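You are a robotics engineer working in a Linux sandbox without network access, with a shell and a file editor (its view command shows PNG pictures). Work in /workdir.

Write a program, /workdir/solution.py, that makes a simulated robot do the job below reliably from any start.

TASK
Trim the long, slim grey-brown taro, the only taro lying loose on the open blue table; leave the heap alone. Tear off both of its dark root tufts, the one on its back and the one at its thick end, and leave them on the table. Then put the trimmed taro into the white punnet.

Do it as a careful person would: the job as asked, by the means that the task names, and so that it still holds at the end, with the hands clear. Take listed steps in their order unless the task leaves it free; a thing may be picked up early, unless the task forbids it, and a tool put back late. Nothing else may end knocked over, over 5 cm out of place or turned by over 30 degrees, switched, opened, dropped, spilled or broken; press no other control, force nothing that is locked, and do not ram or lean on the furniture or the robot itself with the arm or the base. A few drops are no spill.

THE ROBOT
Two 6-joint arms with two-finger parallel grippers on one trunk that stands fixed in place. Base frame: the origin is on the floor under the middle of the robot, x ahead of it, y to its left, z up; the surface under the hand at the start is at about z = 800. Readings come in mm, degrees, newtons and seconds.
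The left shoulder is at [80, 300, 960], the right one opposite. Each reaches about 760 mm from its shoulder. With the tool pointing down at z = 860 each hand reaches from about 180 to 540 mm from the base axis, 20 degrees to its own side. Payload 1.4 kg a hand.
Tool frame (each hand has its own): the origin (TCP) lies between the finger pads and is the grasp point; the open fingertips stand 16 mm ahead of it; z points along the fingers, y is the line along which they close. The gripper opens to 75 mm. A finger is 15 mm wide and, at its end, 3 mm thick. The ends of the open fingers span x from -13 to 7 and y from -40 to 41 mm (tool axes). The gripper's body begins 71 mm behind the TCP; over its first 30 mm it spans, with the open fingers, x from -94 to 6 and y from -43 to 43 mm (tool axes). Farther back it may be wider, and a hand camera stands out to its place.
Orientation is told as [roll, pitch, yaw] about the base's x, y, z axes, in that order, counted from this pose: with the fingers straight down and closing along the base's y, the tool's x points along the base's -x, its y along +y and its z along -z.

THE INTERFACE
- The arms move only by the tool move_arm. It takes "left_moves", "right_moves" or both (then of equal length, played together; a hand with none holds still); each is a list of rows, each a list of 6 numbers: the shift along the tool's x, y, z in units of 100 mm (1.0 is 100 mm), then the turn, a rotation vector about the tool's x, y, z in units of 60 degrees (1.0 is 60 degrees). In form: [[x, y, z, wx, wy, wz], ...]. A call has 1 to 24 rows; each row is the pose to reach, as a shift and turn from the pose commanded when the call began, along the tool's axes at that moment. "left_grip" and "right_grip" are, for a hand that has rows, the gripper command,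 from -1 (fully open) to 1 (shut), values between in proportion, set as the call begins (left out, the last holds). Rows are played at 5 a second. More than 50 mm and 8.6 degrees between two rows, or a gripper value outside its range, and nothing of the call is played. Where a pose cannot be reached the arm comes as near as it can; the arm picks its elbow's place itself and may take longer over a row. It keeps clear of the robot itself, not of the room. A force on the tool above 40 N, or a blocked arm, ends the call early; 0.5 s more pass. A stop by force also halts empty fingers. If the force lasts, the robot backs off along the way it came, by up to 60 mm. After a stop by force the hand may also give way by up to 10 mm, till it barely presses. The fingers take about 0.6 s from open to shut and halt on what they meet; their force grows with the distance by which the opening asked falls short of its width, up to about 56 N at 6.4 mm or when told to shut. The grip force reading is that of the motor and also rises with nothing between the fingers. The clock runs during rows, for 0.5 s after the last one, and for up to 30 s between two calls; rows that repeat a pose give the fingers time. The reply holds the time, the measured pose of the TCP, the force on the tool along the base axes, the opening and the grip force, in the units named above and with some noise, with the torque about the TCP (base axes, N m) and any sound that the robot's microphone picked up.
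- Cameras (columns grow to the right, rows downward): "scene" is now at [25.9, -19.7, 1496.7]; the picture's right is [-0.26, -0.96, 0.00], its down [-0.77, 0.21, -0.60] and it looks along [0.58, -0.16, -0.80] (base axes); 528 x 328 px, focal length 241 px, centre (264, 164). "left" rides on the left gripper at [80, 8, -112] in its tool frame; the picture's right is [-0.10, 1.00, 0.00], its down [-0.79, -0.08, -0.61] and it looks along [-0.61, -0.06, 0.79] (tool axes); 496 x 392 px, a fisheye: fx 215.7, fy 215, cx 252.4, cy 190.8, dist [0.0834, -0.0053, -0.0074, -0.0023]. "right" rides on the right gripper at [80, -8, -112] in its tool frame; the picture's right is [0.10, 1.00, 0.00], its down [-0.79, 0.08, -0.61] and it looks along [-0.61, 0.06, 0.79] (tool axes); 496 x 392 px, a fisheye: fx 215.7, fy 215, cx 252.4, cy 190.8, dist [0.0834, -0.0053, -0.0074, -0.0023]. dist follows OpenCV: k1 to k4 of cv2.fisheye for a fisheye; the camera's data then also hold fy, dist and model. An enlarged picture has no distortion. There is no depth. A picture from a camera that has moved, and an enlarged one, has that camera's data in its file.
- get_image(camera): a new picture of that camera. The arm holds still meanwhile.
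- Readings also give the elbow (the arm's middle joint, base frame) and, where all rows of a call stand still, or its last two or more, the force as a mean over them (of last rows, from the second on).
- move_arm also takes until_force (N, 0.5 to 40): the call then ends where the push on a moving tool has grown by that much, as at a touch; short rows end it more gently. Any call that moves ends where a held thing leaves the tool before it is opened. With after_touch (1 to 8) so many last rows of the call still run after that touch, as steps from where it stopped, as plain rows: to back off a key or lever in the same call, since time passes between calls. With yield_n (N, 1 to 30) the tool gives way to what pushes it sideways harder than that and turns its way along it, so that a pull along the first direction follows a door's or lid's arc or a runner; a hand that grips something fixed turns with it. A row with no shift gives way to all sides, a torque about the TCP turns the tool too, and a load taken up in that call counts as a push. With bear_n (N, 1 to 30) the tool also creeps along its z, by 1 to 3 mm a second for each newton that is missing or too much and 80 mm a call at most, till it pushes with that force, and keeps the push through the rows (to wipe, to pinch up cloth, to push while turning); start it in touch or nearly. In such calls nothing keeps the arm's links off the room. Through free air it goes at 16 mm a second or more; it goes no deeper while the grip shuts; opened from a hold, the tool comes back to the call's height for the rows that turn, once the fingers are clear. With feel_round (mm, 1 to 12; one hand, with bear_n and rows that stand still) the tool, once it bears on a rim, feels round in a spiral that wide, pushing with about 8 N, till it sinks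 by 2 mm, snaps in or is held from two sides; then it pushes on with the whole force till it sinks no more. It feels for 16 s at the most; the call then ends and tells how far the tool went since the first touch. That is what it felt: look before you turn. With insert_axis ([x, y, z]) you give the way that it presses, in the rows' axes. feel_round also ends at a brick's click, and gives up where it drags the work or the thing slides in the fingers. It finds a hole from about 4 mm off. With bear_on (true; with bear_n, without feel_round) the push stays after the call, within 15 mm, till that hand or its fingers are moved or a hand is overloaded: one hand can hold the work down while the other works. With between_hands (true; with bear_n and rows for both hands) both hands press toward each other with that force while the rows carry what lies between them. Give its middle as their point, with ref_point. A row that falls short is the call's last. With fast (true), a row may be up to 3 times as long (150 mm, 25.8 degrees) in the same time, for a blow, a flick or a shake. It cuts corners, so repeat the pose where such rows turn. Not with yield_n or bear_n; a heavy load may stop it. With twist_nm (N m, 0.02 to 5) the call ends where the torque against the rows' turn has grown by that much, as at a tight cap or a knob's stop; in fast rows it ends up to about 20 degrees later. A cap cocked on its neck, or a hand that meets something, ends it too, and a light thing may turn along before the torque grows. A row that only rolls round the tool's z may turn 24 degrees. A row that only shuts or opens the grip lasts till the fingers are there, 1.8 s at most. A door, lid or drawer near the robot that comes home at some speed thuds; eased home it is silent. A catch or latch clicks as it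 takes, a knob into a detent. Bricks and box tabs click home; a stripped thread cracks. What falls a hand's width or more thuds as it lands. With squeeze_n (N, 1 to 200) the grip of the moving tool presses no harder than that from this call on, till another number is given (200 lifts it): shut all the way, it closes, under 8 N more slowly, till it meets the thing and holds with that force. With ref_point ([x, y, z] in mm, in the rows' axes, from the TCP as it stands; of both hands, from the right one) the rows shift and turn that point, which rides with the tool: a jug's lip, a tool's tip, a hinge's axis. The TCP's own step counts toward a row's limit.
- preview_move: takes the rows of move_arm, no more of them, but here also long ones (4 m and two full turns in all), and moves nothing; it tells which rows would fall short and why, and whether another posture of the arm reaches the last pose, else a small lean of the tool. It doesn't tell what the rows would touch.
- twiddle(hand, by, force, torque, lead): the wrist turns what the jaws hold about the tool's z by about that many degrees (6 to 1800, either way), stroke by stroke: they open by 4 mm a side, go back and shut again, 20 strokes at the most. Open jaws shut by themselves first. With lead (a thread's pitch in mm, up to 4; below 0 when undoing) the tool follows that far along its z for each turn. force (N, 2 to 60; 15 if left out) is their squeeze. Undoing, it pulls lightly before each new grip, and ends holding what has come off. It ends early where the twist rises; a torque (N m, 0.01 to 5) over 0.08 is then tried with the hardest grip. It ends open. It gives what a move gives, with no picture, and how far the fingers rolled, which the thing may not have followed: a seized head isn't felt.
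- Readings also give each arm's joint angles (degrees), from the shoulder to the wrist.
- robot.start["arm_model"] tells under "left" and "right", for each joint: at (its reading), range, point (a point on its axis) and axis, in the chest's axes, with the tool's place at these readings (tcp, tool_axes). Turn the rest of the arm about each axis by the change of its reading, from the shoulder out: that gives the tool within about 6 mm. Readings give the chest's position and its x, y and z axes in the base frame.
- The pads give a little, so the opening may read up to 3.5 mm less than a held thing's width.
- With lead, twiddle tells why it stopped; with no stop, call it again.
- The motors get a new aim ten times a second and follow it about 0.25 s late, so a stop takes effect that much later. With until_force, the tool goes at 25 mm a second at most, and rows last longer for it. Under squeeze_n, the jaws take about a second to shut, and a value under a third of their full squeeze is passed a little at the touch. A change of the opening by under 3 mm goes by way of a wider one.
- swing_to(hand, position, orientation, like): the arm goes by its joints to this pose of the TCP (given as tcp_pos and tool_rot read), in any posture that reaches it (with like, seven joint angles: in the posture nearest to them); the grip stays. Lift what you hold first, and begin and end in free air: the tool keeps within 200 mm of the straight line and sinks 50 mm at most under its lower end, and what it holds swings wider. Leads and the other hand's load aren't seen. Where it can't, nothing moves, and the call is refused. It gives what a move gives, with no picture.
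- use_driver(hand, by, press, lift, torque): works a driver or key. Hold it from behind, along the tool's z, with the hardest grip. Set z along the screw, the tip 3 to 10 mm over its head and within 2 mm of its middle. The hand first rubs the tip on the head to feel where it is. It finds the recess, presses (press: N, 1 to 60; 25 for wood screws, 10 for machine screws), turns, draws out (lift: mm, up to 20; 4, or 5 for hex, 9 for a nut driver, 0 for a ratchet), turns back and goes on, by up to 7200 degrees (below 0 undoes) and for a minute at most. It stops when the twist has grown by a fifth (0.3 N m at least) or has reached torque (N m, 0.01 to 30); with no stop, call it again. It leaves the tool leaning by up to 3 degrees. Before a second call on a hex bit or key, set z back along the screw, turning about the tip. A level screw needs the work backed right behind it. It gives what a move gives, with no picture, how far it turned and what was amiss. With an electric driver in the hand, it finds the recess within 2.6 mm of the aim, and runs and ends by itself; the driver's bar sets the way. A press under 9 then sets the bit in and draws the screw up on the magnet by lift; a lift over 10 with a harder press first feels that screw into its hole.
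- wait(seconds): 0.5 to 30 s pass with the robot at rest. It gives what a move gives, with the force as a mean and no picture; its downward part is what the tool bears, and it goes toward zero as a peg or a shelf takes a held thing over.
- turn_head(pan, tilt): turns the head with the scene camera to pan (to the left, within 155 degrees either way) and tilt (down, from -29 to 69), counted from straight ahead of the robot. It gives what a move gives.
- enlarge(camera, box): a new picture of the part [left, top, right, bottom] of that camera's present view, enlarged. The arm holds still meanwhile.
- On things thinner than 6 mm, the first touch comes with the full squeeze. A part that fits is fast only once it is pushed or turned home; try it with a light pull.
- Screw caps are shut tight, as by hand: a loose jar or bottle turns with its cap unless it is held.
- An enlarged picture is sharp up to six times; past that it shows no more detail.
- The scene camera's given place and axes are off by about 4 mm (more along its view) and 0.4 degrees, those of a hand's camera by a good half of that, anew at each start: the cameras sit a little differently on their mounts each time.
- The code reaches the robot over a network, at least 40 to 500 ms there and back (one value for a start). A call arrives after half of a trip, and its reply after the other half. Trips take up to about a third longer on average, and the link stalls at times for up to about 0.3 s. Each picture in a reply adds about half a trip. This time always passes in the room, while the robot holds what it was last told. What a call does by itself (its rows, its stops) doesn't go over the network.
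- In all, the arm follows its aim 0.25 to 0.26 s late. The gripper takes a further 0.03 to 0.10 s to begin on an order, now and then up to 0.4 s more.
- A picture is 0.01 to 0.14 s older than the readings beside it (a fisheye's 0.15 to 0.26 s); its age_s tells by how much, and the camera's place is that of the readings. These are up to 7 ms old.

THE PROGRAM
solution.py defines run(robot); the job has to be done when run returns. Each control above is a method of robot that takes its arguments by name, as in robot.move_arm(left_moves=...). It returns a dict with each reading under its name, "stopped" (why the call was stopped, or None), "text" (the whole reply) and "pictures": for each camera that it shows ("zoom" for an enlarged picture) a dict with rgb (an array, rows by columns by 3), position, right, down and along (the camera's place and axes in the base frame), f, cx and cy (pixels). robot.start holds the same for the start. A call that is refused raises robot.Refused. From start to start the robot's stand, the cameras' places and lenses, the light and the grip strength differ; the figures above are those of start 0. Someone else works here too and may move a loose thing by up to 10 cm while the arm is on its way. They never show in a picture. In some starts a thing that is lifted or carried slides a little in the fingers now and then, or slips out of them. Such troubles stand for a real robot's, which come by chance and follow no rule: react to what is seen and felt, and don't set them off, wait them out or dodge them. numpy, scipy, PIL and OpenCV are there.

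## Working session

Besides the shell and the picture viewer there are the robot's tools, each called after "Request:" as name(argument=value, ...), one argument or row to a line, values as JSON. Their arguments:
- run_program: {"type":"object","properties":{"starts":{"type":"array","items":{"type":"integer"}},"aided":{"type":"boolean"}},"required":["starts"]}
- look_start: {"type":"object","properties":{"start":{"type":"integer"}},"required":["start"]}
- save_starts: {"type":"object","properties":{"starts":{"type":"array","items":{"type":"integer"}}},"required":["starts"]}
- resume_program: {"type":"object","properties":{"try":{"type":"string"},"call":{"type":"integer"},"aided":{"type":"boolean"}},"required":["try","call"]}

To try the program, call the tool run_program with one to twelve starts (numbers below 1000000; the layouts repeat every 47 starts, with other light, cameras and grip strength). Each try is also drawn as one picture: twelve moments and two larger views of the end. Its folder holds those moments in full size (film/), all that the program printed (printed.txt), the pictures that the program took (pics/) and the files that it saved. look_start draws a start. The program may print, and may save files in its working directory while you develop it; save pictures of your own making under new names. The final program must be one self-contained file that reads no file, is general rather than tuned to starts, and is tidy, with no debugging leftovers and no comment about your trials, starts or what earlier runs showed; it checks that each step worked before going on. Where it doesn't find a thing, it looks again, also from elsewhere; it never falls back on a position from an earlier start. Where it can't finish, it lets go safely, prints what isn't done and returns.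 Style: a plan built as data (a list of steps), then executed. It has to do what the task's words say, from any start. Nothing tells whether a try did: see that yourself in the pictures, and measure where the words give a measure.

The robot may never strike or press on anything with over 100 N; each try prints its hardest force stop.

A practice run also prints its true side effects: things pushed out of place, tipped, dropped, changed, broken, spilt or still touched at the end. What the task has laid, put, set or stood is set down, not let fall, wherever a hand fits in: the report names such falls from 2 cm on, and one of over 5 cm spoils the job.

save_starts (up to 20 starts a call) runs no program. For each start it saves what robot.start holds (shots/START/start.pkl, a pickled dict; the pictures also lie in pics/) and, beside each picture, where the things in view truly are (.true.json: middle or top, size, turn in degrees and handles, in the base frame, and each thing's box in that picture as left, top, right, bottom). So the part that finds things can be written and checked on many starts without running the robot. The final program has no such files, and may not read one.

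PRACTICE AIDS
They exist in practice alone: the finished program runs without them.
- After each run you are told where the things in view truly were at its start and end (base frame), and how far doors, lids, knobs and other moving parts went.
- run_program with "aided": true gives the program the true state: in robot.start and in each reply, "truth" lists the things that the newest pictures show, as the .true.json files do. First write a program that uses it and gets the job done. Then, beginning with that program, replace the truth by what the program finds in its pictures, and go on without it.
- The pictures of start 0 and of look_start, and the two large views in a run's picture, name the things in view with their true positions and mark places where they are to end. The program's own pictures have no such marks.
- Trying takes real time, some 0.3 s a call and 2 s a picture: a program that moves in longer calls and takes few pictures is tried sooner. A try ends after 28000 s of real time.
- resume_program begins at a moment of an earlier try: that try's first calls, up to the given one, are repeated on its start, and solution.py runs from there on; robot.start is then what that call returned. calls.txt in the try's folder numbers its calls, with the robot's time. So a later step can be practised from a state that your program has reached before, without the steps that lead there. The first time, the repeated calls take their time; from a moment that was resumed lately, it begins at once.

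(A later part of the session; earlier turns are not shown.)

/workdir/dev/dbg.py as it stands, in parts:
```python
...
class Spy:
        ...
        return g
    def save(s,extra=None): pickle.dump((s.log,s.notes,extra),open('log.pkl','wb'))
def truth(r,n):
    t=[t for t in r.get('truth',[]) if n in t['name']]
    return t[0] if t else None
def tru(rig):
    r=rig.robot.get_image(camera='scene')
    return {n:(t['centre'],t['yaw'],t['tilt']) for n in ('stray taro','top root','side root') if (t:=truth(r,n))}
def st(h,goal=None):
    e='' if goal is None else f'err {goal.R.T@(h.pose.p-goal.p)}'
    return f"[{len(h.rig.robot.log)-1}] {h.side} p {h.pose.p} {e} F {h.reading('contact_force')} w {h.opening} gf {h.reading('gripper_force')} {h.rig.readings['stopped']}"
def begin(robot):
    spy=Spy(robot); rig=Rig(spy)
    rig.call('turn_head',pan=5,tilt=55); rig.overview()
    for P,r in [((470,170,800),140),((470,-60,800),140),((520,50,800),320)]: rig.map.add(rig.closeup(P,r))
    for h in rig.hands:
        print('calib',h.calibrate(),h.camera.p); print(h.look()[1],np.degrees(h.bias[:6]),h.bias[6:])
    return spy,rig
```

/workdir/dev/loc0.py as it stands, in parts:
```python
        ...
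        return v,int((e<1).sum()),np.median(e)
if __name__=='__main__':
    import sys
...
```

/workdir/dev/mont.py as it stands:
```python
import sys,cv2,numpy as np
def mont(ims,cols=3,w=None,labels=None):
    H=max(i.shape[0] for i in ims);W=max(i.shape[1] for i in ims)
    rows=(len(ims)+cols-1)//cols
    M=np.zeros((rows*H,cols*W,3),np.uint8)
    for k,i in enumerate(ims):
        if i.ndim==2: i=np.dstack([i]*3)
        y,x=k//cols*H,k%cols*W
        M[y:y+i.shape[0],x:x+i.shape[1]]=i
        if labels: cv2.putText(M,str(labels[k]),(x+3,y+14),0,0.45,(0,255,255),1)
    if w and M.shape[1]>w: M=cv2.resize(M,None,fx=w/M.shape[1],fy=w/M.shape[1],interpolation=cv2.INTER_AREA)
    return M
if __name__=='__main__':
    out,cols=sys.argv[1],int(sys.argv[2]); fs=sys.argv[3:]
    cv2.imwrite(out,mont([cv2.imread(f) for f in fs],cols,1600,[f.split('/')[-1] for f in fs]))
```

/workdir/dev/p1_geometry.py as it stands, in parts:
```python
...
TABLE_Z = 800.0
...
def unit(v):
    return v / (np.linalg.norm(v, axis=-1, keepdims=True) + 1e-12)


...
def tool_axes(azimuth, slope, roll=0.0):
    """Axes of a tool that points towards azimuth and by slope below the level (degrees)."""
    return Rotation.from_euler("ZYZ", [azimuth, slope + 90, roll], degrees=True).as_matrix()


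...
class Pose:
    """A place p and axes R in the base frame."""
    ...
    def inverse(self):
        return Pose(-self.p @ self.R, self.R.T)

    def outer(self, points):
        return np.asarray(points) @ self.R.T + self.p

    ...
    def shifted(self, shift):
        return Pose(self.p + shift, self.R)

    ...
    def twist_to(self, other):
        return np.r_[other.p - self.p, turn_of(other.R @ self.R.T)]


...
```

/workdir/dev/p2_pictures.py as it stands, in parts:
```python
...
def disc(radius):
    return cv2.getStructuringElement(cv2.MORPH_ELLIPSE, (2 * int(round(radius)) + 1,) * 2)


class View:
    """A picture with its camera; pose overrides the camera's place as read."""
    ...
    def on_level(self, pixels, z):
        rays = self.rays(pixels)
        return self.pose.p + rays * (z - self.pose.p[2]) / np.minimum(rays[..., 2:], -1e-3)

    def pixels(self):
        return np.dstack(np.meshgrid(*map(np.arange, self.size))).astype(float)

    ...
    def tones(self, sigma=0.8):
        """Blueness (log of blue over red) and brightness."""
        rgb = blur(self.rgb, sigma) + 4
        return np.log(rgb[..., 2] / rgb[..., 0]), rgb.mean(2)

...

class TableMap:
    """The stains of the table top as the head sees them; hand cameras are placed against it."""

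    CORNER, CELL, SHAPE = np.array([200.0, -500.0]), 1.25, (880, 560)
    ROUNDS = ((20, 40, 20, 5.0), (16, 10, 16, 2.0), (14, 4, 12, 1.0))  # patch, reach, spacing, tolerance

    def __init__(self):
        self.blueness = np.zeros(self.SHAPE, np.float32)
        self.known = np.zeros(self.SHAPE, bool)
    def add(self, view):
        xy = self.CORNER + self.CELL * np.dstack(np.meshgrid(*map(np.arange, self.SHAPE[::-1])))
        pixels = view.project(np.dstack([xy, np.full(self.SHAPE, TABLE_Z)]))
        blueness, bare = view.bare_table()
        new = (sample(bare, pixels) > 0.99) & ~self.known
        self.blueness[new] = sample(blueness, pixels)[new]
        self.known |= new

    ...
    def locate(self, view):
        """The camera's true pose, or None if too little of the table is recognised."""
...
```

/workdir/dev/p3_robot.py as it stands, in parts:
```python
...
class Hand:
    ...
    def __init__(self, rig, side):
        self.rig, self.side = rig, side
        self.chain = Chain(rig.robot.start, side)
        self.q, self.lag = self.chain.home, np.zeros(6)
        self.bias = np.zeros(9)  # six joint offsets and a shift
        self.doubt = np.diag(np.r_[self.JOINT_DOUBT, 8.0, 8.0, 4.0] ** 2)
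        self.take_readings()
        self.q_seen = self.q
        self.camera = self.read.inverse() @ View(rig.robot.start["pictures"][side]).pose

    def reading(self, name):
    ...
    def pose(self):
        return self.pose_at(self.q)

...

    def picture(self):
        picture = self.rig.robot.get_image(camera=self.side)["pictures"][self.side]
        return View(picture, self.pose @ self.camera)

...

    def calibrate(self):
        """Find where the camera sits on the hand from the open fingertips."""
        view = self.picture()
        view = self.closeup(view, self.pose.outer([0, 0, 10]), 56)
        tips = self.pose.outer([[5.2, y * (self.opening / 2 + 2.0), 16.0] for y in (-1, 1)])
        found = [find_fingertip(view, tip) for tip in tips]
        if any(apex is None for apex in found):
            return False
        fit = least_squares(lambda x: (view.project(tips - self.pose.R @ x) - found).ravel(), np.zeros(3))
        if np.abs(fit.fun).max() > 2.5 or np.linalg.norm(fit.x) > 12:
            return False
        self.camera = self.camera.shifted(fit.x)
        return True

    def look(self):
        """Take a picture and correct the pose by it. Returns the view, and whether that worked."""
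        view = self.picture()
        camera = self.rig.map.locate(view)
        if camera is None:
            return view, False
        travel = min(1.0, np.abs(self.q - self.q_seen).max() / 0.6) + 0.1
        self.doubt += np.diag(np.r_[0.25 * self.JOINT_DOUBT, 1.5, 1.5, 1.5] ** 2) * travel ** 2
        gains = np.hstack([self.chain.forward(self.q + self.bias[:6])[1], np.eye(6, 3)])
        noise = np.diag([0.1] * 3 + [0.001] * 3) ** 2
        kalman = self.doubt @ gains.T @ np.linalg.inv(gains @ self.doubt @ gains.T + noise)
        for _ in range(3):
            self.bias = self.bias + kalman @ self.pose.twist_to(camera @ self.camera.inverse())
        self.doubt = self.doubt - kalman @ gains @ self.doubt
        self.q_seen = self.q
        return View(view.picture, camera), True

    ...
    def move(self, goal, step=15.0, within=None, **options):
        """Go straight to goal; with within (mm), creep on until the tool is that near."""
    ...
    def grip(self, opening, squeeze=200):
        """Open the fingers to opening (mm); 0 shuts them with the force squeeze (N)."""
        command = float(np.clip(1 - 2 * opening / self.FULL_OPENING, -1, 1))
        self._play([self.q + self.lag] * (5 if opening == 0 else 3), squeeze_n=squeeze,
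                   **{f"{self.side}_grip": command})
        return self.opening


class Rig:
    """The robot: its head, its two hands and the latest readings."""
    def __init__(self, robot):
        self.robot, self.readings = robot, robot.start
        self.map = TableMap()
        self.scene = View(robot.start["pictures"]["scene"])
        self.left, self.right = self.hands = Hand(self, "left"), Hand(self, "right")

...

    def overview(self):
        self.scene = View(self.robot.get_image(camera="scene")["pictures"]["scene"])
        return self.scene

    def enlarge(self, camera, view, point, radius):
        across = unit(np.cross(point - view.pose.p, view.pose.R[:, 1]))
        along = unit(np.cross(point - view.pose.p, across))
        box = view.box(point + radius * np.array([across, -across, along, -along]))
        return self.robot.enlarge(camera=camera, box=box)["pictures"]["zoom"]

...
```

```bash
cd /workdir/dev; cat > /tmp/st.py <<'E'
import sys,pickle,json
exec(open('/workdir/dev/p1_geometry.py').read());exec(open('/workdir/dev/p2_pictures.py').read())
np.set_printoptions(precision=2,suppress=True,linewidth=200)
for k in range(0,50,2):
    s=pickle.load(open(f'/workdir/shots/{k+1}/start.pkl','rb'))
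    out=[]
    for cam in ('scene','left','right'):
        v=View(s['pictures'][cam]); b,br=v.tones(1)
        P=v.on_level(v.pixels(),800)
        m=(P[...,0]>400)&(P[...,0]<750)&(np.abs(P[...,1])<450)
        m2=m&(br>0.6*np.percentile(br[m],75))
        out.append(f"{cam} n{m2.sum():6d} {np.percentile(b[m2],[25,50,75,90])} br {np.median(br[m2]):.0f}")
    print(k+1,' | '.join(out))
E
python3 /tmp/st.py; cd ..; python3 dev/mont.py /tmp/m.png 3 shots/43/pics/000_{scene,left,right}.png shots/18/pics/000_{scene,left,right}.png shots/5/pics/000_{scene,left,right}.png
```

```text
1 scene n 10483 [0.25 0.41 0.53 0.65] br 173 | left n 37200 [0.34 0.44 0.55 0.67] br 159 | right n 37821 [0.16 0.44 0.6  0.74] br 155
3 scene n 11690 [0.23 0.39 0.49 0.6 ] br 170 | left n 38069 [0.33 0.45 0.55 0.68] br 163 | right n 35471 [-0.11  0.32  0.54  0.73] br 153
5 scene n 14916 [0.3  0.45 0.55 0.68] br 149 | left n 38154 [0.39 0.48 0.6  0.74] br 155 | right n 36408 [0.21 0.44 0.6  0.74] br 149
7 scene n 15344 [0.12 0.29 0.42 0.54] br 167 | left n 36975 [0.25 0.36 0.47 0.61] br 155 | right n 38022 [0.13 0.42 0.58 0.73] br 127
9 scene n 11115 [0.17 0.33 0.44 0.56] br 175 | left n 36315 [0.36 0.48 0.6  0.73] br 127 | right n 36205 [-0.11  0.35  0.55  0.73] br 150
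11 scene n 12316 [0.3  0.43 0.52 0.65] br 157 | left n 38258 [0.33 0.43 0.54 0.68] br 173 | right n 38066 [0.22 0.42 0.56 0.7 ] br 183
13 scene n 15317 [0.25 0.4  0.5  0.62] br 151 | left n 35790 [0.32 0.42 0.53 0.66] br 167 | right n 37548 [0.03 0.35 0.52 0.67] br 153
15 scene n 11270 [0.06 0.27 0.4  0.53] br 165 | left n 36606 [0.28 0.4  0.51 0.64] br 137 | right n 36566 [-0.08  0.35  0.57  0.77] br 149
17 scene n 16506 [0.33 0.49 0.61 0.75] br 165 | left n 38125 [0.32 0.41 0.53 0.67] br 167 | right n 39164 [0.14 0.39 0.54 0.67] br 194
19 scene n 15120 [0.17 0.33 0.45 0.57] br 157 | left n 35925 [0.29 0.4  0.52 0.65] br 140 | right n 37242 [0.02 0.39 0.56 0.7 ] br 167
21 scene n 12011 [0.16 0.32 0.42 0.53] br 163 | left n 36397 [0.32 0.43 0.54 0.67] br 139 | right n 36211 [-0.14  0.28  0.52  0.72] br 146
23 scene n 14123 [0.21 0.36 0.46 0.6 ] br 151 | left n 36207 [0.26 0.36 0.47 0.61] br 151 | right n 39380 [0.23 0.42 0.57 0.71] br 176
25 scene n 19547 [0.29 0.45 0.56 0.68] br 156 | left n 36247 [0.38 0.49 0.6  0.74] br 130 | right n 36954 [-0.06  0.36  0.53  0.69] br 146
27 scene n 14563 [0.17 0.34 0.47 0.59] br 158 | left n 37322 [0.3  0.41 0.52 0.65] br 147 | right n 36459 [-0.07  0.35  0.57  0.76] br 176
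29 scene n 18224 [0.28 0.41 0.51 0.64] br 178 | left n 37118 [0.27 0.36 0.48 0.62] br 164 | right n 37814 [0.2  0.4  0.54 0.68] br 165
31 scene n 13799 [0.22 0.39 0.5  0.62] br 155 | left n 38531 [0.29 0.41 0.55 0.68] br 140 | right n 36956 [-0.21  0.23  0.43  0.61] br 190
33 scene n 18341 [0.2  0.34 0.47 0.61] br 182 | left n 37200 [0.39 0.5  0.62 0.74] br 179 | right n 36939 [0.19 0.41 0.59 0.73] br 156
35 scene n 11094 [0.24 0.43 0.52 0.65] br 178 | left n 37621 [0.27 0.4  0.54 0.67] br 188 | right n 38227 [-0.23  0.26  0.47  0.66] br 152
37 scene n 12576 [0.31 0.43 0.53 0.67] br 171 | left n 37655 [0.38 0.48 0.6  0.72] br 177 | right n 38054 [0.35 0.49 0.64 0.79] br 155
39 scene n 14024 [0.04 0.23 0.35 0.48] br 167 | left n 36650 [0.37 0.48 0.58 0.72] br 156 | right n 36003 [-0.11  0.32  0.55  0.75] br 145
41 scene n 11954 [0.27 0.42 0.52 0.66] br 168 | left n 35793 [0.25 0.36 0.47 0.61] br 181 | right n 38995 [0.21 0.44 0.59 0.73] br 162
43 scene n 17981 [0.05 0.19 0.28 0.4 ] br 155 | left n 37494 [0.34 0.44 0.56 0.69] br 164 | right n 38285 [0.17 0.37 0.51 0.65] br 177
45 scene n 12854 [0.23 0.36 0.46 0.59] br 161 | left n 36891 [0.29 0.37 0.5  0.64] br 141 | right n 38810 [0.16 0.38 0.52 0.66] br 164
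47 scene n 17952 [0.18 0.38 0.49 0.65] br 193 | left n 38933 [0.25 0.35 0.45 0.59] br 155 | right n 38513 [-0.06  0.39  0.56  0.72] br 172
49 scene n 10133 [0.09 0.32 0.43 0.56] br 163 | left n 37307 [0.39 0.51 0.65 0.79] br 162 | right n 37300 [-0.03  0.46  0.64  0.8 ] br 178
```

View /tmp/m.png

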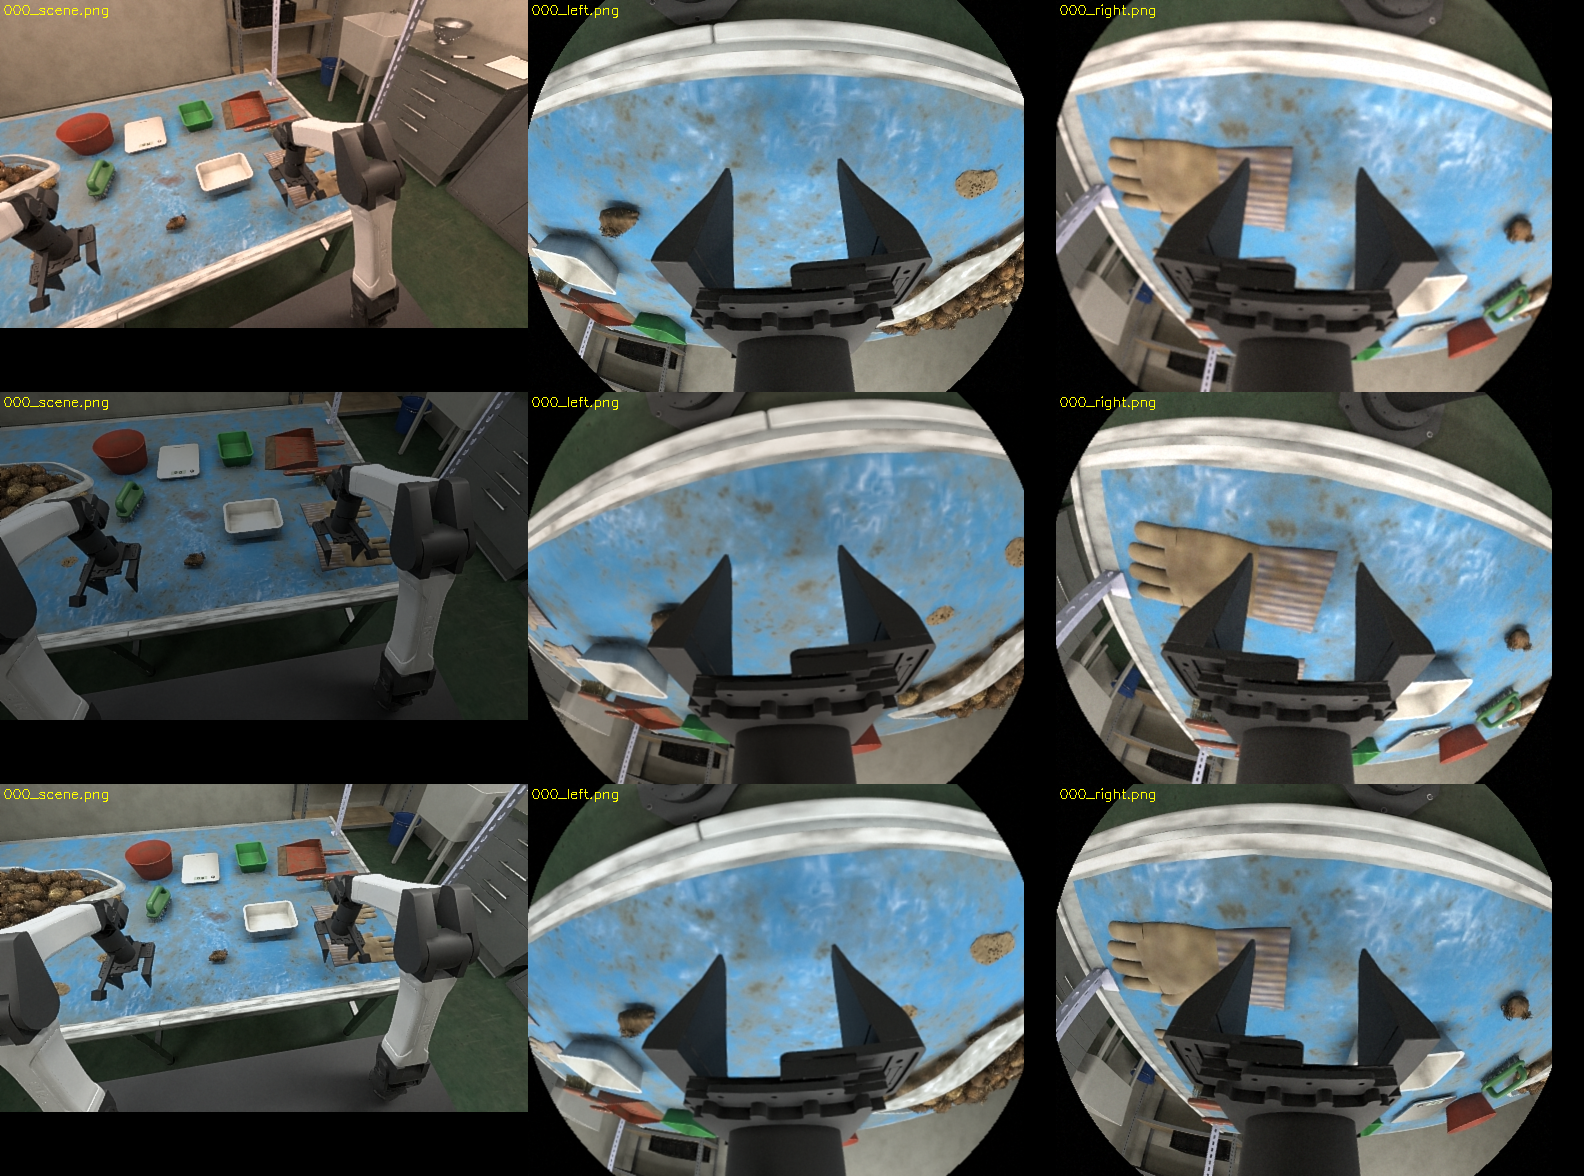

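```bash
cd /workdir/dev; python3 - <<'E'
import re
s=open('p2_pictures.py').read()
s=s.replace('''class TableMap:''','''class Camera:
    """One of the robot's cameras, with its colours and brightness balanced on the table top."""

    def __init__(self, robot, name):
        self.robot, self.name, self.gains = robot, name, np.ones(3, np.float32)
        self.view = self.picture()
        x, y, _ = np.moveaxis(self.view.on_level(self.view.pixels(), TABLE_Z), -1, 0)
        blueness, brightness = (tone[(400 < x) & (x < 750) & (abs(y) < 450)] for tone in self.view.tones())
        lit = brightness > 0.6 * np.percentile(brightness, 75)
        cast = np.percentile(blueness[lit], 90) - 0.65
        self.gains = (np.exp([cast / 2, 0, -cast / 2]) * 160 / np.median(brightness[lit])).astype(np.float32)
        self.view = self._balanced(self.view.picture, self.view.pose)

    def _balanced(self, picture, pose):
        return View({**picture, "rgb": np.asarray(picture["rgb"]) * self.gains}, pose)

    def picture(self, pose=None):
        """A new picture; it becomes the present view."""
        self.view = self._balanced(self.robot.get_image(camera=self.name)["pictures"][self.name], pose)
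        return self.view

    def closeup(self, point, radius):
        """An enlarged picture of the ball round point, for a camera that has not moved since its present view."""
        sight = np.asarray(point, float) - self.view.pose.p
        across = unit(np.cross(sight, self.view.pose.R[:, 1]))
        along = unit(np.cross(sight, across))
        box = self.view.box(point + radius * np.array([across, -across, along, -along]))
        return self._balanced(self.robot.enlarge(camera=self.name, box=box)["pictures"]["zoom"], self.view.pose)


class TableMap:''')
open('p2_pictures.py','w').write(s)
s=open('p3_robot.py').read()
s=s.replace('''        self.camera = self.read.inverse() @ View(rig.robot.start["pictures"][side]).pose
''','''        self.camera = Camera(rig.robot, side)
        self.mount = self.read.inverse() @ self.camera.view.pose
''')
a=s.index('    def picture(self):'); b=s.index('    def calibrate')
s=s[:a]+s[b:]
s=s.replace('''        view = self.picture()
        view = self.closeup(view, self.pose.outer([0, 0, 10]), 56)
''','''        self.camera.picture(self.pose @ self.mount)
        view = self.camera.closeup(self.pose.outer([0, 0, 10]), 56)
''')
s=s.replace("self.camera = self.camera.shifted(fit.x)","self.mount = self.mount.shifted(fit.x)")
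s=s.replace('''        """Take a picture and correct the pose by it. Returns the view, and whether that worked."""
        view = self.picture()
        camera = self.rig.map.locate(view)
        if camera is None:
            return view, False
''','''        """Take a picture and correct the pose by it; False if the table was not recognised."""
        view = self.camera.picture(self.pose @ self.mount)
        located = self.rig.map.locate(view)
        if located is None:
            return False
        view.pose = located
''')
s=s.replace("twist_to(camera @ self.camera.inverse())","twist_to(located @ self.mount.inverse())")
s=s.replace("return View(view.picture, camera), True","return True")
s=s.replace('''        self.scene = View(robot.start["pictures"]["scene"])
''','''        robot.turn_head(pan=5, tilt=55)
        self.head = Camera(robot, "scene")
''')
s=s[:s.index('    def overview(self)')].rstrip()+'\n\n\n'
open('p3_robot.py','w').write(s)
s=open('dbg.py').read()
s=s[:s.index('def begin')]+'''def begin(robot):
    spy=Spy(robot); rig=Rig(spy)
    for P,r in [((470,170,800),140),((470,-60,800),140),((520,50,800),320)]: rig.map.add(rig.head.closeup(P,r))
    for h in rig.hands:
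        print('calib',h.calibrate(),h.mount.p,h.look(),np.degrees(h.bias[:6]),h.bias[6:])
    return spy,rig
def keep(rig,tag,view,**k):
    r=rig.robot.log[-1][2]
    rig.robot.notes.append(dict(tag=tag,call=len(rig.robot.log)-1,picture={**view.picture,'rgb':np.clip(view.rgb,0,255).astype(np.uint8)},pose=(view.pose.p,view.pose.R),hands={h.side:(h.pose.p,h.pose.R,h.opening) for h in rig.hands},truth=r.get('truth'),**k))
    return view
'''
s=s.replace("def save(s,extra=None): pickle.dump((s.log,s.notes,extra),open('log.pkl','wb'))","def save(s,extra=None): pickle.dump(([(n,k,{a:b for a,b in r.items() if a!='pictures'}) for n,k,r in s.log],s.notes,extra),open('log.pkl','wb'))")
open('dbg.py','w').write(s)
E
cat > t1.py <<'E'
def run(robot):
    spy,rig=begin(robot)
    try: go(spy,rig)
    except Trouble as e: print('TROUBLE',e)
    finally: spy.save()
def offset(rig,c):
    v=keep(rig,'free',rig.head.closeup(c,70)); b,br=v.tones()
    m=cv2.morphologyEx((b<-0.1).astype(np.uint8),cv2.MORPH_OPEN,disc(3))
    n,lab,stats,cen=cv2.connectedComponentsWithStats(m); i=1+stats[1:,4].argmax()
    return (v.on_level(cen[i],822)-c)*[1,1,0]
def go(spy,rig):
    L,R=rig.left,rig.right
    def T(n):
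        t=tru(rig); return np.array(t[n][0])+off
    off=np.zeros(3); c=T('stray taro'); raw=offset(rig,c); print('raw',raw)
    off=raw-[2.5,-4,0]; c=c+off; print('off',off)
    pun=np.array(truth(spy.get_image(camera='scene'),'punnet')['centre'])+off
    keep(rig,'punnet',rig.head.closeup(pun,130))
    keep(rig,'free',L.camera.closeup(c,55))
    G=Pose(c+[-1,12,5],tool_axes(-90,40))
    pre=G.shifted([0,35,40])
    L.move(pre.shifted([0,20,30]),25); print(L.look(),st(L,pre)); keep(rig,'free',L.camera.closeup(c,55))
    L.move(pre,10,within=2); print(L.look(),st(L,pre)); keep(rig,'free',L.camera.closeup(c,50)); keep(rig,'free',rig.head.closeup(c,70))
    c2=T('stray taro'); print('moved',c2-c,tru(rig))
    if np.linalg.norm(c2-c)>3: return
    L.move(G,6,within=1.2); print(L.look(),st(L,G)); L.move(G,6,within=1.2)
    L.grip(0); print(st(L,G),tru(rig))
    W=Pose([c[0]-75,60,822.5],tool_axes(-102,40))
    L.move(L.pose.shifted([0,0,12]),5); L.move(W.shifted([0,0,12]),12,within=2); print(L.look(),st(L,W),tru(rig))
    L.move(W,4,within=1.2); print(L.look(),st(L,W),tru(rig))
    top=T('top root'); side=T('side root')
    keep(rig,'held',L.camera.closeup(T('stray taro'),45)); keep(rig,'held',rig.head.closeup(T('stray taro'),70))
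    R.move(Pose([c[0]-100,-150,930],tool_axes(50,50)),25); R.look()
    for name,az,el,grasp,drop in (('top root',78,30,[-2,0,12],[-20,-120]),('side root',104,39,[0,0,9],[-20,-160])):
        t=T(name); A=tool_axes(az,el); P=Pose(t-A@grasp,A)
        R.grip(75)
        R.move(P.shifted(A@[0,0,-50]+[0,0,25]),20,within=2); print(R.look(),st(R,P)); keep(rig,'held',R.camera.closeup(t,50)); keep(rig,'held',rig.head.closeup(t,70))
        R.move(P.shifted(A@[0,0,-25]),6,within=1.5); print(R.look(),st(R,P)); keep(rig,'held',R.camera.closeup(t,45))
        R.grip(32 if name[0]=='t' else 36)
        t=T(name); P=Pose(t-A@grasp,A)
        R.move(P,4,within=1.2); print(R.look(),st(R,P),tru(rig)); keep(rig,'at',R.camera.closeup(t,40)); keep(rig,'at',rig.head.closeup(t,70))
        R.grip(0); print(st(R,P),tru(rig)); keep(rig,'pinch',R.camera.closeup(t,40))
        d=unit(t-L.pose.outer([-3,0,10])+([0,-12,0] if name[0]=='t' else [0,0,8]))
        R.move(R.pose.shifted(d*35),3); print(st(R,P),'|',st(L,W),tru(rig))
        D=Pose([*(W.p[:2]+drop),820],tool_axes(60,60))
        R.move(D.shifted([0,0,40]),15); print(R.look(),st(R,D)); keep(rig,'torn',R.camera.closeup(R.pose.outer([0,0,10]),40)); keep(rig,'after',rig.head.closeup(T('stray taro'),70));keep(rig,'after',L.camera.closeup(T('stray taro'),45))
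        R.move(D,6,within=1.5); print(st(R,D),tru(rig)); R.grip(45); R.move(D.shifted([0,0,50]),12); print(tru(rig))
    L.grip(70); L.move(L.pose.shifted([0,35,40]),8); L.move(Pose([400,250,920],tool_axes(-60,50)),25); print(tru(rig))
    c=T('stray taro'); A=tool_axes(78,50); G=Pose(c+[0,0,3]-A@[0,0,4],A); R.grip(75)
    R.move(G.shifted(A@[0,0,-50]),20,within=2); print(R.look(),st(R,G)); keep(rig,'bare',R.camera.closeup(c,50)); keep(rig,'bare',rig.head.closeup(c,70))
    R.move(G,6,within=1.2); R.grip(0); print(st(R,G),tru(rig))
    R.move(R.pose.shifted([0,0,20]),6)
    pun=np.array(truth(spy.get_image(camera='scene'),'punnet')['centre'])+off
    A=tool_axes(25,55); Q=Pose([pun[0]-5,pun[1],825],A)
    R.move(Pose([pun[0]-130,pun[1]+20,895],A),20); print(R.look(),st(R,Q),tru(rig))
    R.move(Q.shifted([0,0,68]),15,within=2); print(R.look(),st(R,Q),tru(rig)); keep(rig,'over',rig.head.closeup(pun,130))
    R.move(Q,6,within=2); print(st(R,Q),tru(rig)); R.grip(55); R.move(R.pose.shifted([-15,0,75]),10); R.move(Pose([420,-250,930],tool_axes(0,70)),25); print(tru(rig))
    keep(rig,'end',rig.head.closeup(pun,130))
E
cat p1_geometry.py p2_pictures.py p3_robot.py dbg.py t1.py > ../solution.py; python3 -c "import ast;ast.parse(open('../solution.py').read())"
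```

```text
(no output)
```

Request:
run_program(
  starts=[0],
  aided=true,
)

```text
start 0: the program ran to its end; ended at 91 s after 94 calls; force stops 0; side effects: long taro is still touched; picture: runs/013_start0/film.png
truly, at the start (base frame, mm): slim grey stray taro middle [507.0, 126.0, 817.0], turned -90.0 degrees; punnet middle [635.0, -80.0, 827.0], turned -90.0 degrees; right work glove middle [470.0, -396.0, 804.0], turned -94.0 degrees; top root tuft middle [508.0, 124.0, 845.0], turned -90.0 degrees; side root tuft middle [519.0, 91.0, 823.0], turned -90.0 degrees; left work glove middle [654.0, -395.0, 804.0], turned -87.0 degrees; mud cake middle [573.0, 513.0, 804.0], turned -80.0 degrees; mud cake middle [467.0, 644.0, 805.0], turned -105.0 degrees; scrubbing brush middle [797.0, 341.0, 842.0], turned -15.0 degrees; hand brush middle [820.0, -360.0, 839.0], turned -86.0 degrees
truly, at the end (base frame, mm): slim grey stray taro middle [437.0, 31.0, 826.0], turned -94.0 degrees; punnet middle [635.0, -80.0, 827.0], turned -90.0 degrees; top root tuft middle [437.0, 12.0, 847.0], turned -94.0 degrees; side root tuft middle [442.0, -37.0, 807.0], turned -134.0 degrees; right work glove middle [470.0, -396.0, 804.0], turned -94.0 degrees; left work glove middle [654.0, -395.0, 804.0], turned -87.0 degrees
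.7] [3.6 2.4 0.7]
raw [ 3.6 -0.1  0. ]
off [1.1 3.9 0. ]
True [20] left p [509.4 199.3 889.8] err [ -6.9   2.3 -35. ] F [-0.3, 0.0, 0.0] w 75.0 gf 0.2 None
True [23] left p [508.7 178.4 861.6] err [ 1.2  1.6 -0.9] F [1.1, 0.9, 2.0] w 75.0 gf 0.1 None
moved [0. 0. 0.] {'stray taro': ([507.0, 126.0, 817.0], -90.0, 17), 'top root': ([508.0, 124.0, 845.0], -90.0, 17), 'side root': ([519.0, 91.0, 823.0], -90.0, 17)}
True [34] left p [506.1 141.5 820.3] err [ 1.  -0.9  1.5] F [-1.4, 0.0, -2.1] w 75.0 gf 0.0 None
[36] left p [506.9 143.8 822.3] err [ 1.  -0.2 -1.7] F [-1.6, -0.3, -0.7] w 35.5 gf 55.4 None {'stray taro': ([500.0, 125.0, 818.0], -86.0, 17), 'top root': ([501.0, 124.0, 846.0], -86.0, 17), 'side root': ([513.0, 91.0, 823.0], -86.0, 17)}
True [41] left p [432.7  58.7 833. ] err [-8.9 -0.1 -5.7] F [2.1, 0.3, -3.4] w 34.9 gf 52.0 None {'stray taro': ([425.0, 43.0, 829.0], -94.0, 18), 'top root': ([427.0, 41.0, 857.0], -94.0, 18), 'side root': ([432.0, 7.0, 834.0], -94.0, 18)}
True [47] left p [432.1  59.8 822.2] err [-0.1 -0.9  0.5] F [-2.0, 0.6, -0.9] w 34.9 gf 52.3 None {'stray taro': ([424.0, 44.0, 819.0], -94.0, 18), 'top root': ([426.0, 42.0, 847.0], -94.0, 18), 'side root': ([432.0, 8.0, 823.0], -94.0, 18)}
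True [61] right p [418.1  -6.7 897.2] err [-18.7  -1.2 -59.4] F [4.0, 2.4, -2.7] w 75.0 gf 0.0 None
True [67] right p [422.3  14.3 863.8] err [ -0.5  -1.  -24.3] F [-2.1, -1.1, 1.7] w 75.0 gf 0.2 None
True [77] right p [427.6  33.2 850.3] err [ 1.3 -2.2 -0.5] F [0.8, -4.8, 2.0] w 32.1 gf 0.1 None {'stray taro': ([427.0, 49.0, 817.0], -94.0, 17), 'top root': ([429.0, 47.0, 845.0], -94.0, 17), 'side root': ([436.0, 13.0, 821.0], -94.0, 17)}
[81] right p [427.6  33.9 850.4] err [ 0.9 -2.1  0.1] F [0.4, -2.3, 1.2] w 18.6 gf 55.9 None {'stray taro': ([427.0, 50.0, 817.0], -93.0, 17), 'top root': ([429.0, 47.0, 845.0], -92.0, 17), 'side root': ([435.0, 14.0, 821.0], -93.0, 17)}
[84] right p [421.4  12.6 863.1] err [  1.   -0.4 -25.5] F [6.4, 7.6, -6.6] w 18.4 gf 56.3 None | [84] left p [426.4  47.9 830. ] err [-14.3  -4.    5.3] F [-0.8, -2.0, -0.1] w 34.9 gf 51.4 None {'stray taro': ([417.0, 30.0, 828.0], -94.0, 20), 'top root': ([420.0, 29.0, 856.0], -92.0, 20), 'side root': ([425.0, -6.0, 833.0], -94.0, 20)}
True [87] right p [412.6  -6.8 881.9] err [-70.6  27.  -30.7] F [-2.5, 7.1, -4.9] w 17.8 gf 55.9 None
TROUBLE the right hand was stopped: stopped in row 13 (right hand): the held thing left the tool; the commanded pose is now the measured one
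```

View /workdir/runs/013_start0/film.png

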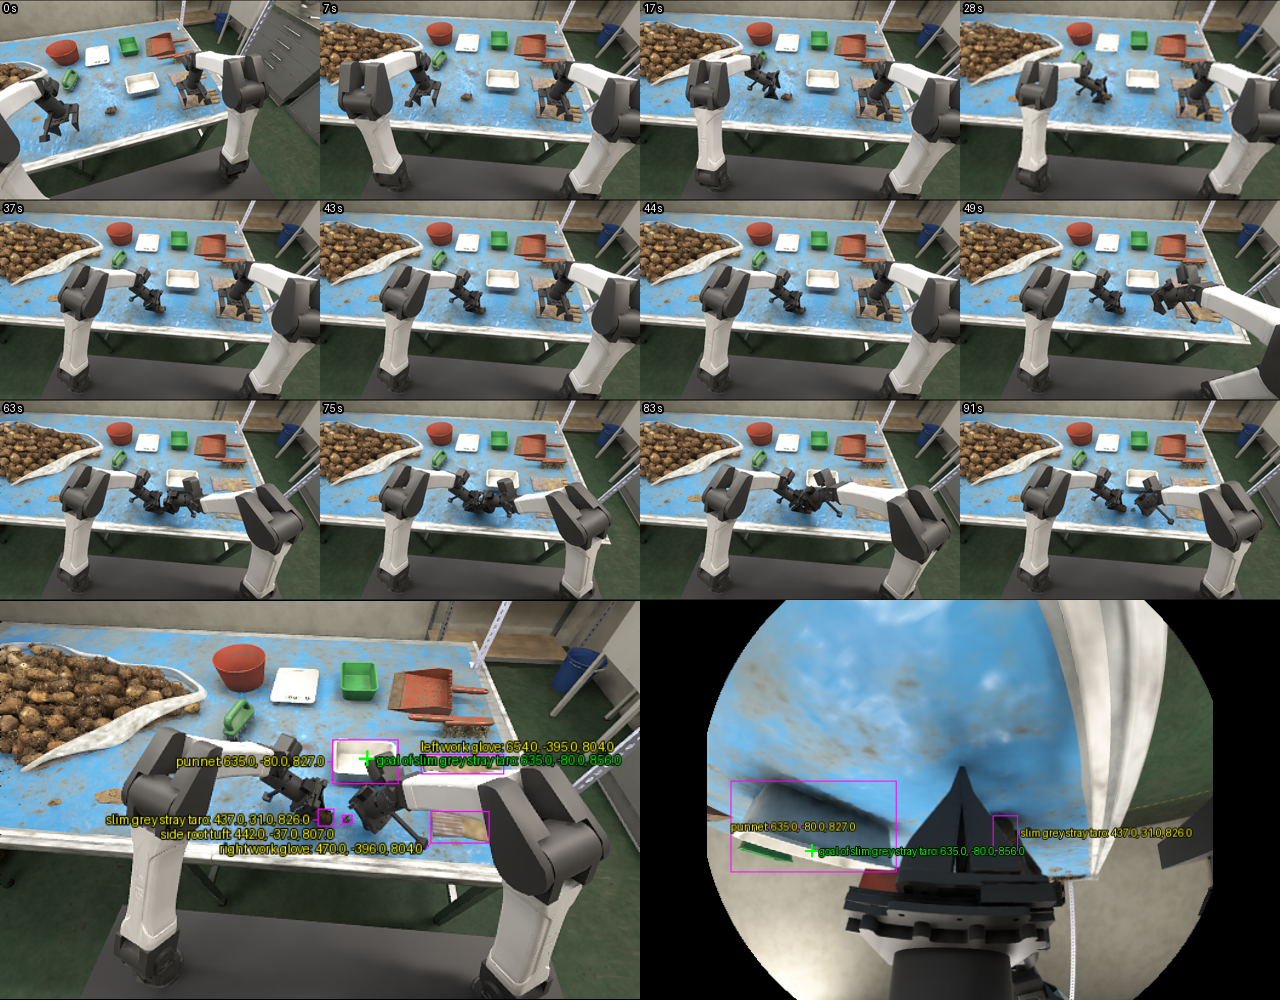

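```bash
cd /workdir; cat > dev/sh.py <<'E'
import sys,pickle,cv2,numpy as np
def sheet(ims,cols,path='/tmp/m.png',h=330):
    out=[]
    for lab,im in ims:
        im=np.clip(im,0,255).astype(np.uint8)
        if im.ndim==2: im=np.dstack([im]*3)
        if im.shape[1]>im.shape[0]*1.2:
            d=(im.shape[1]-im.shape[0])//2; im=im[:,d:d+im.shape[0]]
        im=cv2.resize(im,(h,h),interpolation=cv2.INTER_AREA)[...,::-1].copy()
        cv2.putText(im,str(lab),(3,14),0,0.45,(0,255,255),1); out.append(im)
    while len(out)%cols: out.append(np.zeros((h,h,3),np.uint8))
    cv2.imwrite(path,np.vstack([np.hstack(out[i:i+cols]) for i in range(0,len(out),cols)]))
if __name__=='__main__':
    log,notes,extra=pickle.load(open(f'/workdir/runs/{sys.argv[1]}/log.pkl','rb'))
    tags=sys.argv[2:]
    sheet([(f"{n['call']} {n['tag']}",n['picture']['rgb']) for n in notes if not tags or n['tag'] in tags],5)
E
python3 dev/sh.py 013_start0; tail -25 runs/013_start0/calls.txt | cut -c1-200
```

```text
70 63.0 s get_image
71 65.4 s move_arm
72 66.5 s move_arm
73 67.7 s move_arm
74 68.8 s move_arm
75 70.0 s move_arm
76 71.1 s move_arm
77 71.3 s get_image
78 72.2 s get_image
79 72.5 s enlarge
80 72.9 s enlarge
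81 75.0 s move_arm
82 75.2 s get_image
83 75.5 s enlarge
84 79.0 s move_arm
85 79.2 s get_image
86 81.4 s move_arm
87 81.6 s get_image
88 82.4 s enlarge
89 82.7 s get_image
90 83.0 s enlarge
91 83.3 s get_image
92 83.7 s enlarge
93 87.5 s move_arm
94 90.7 s move_arm
```

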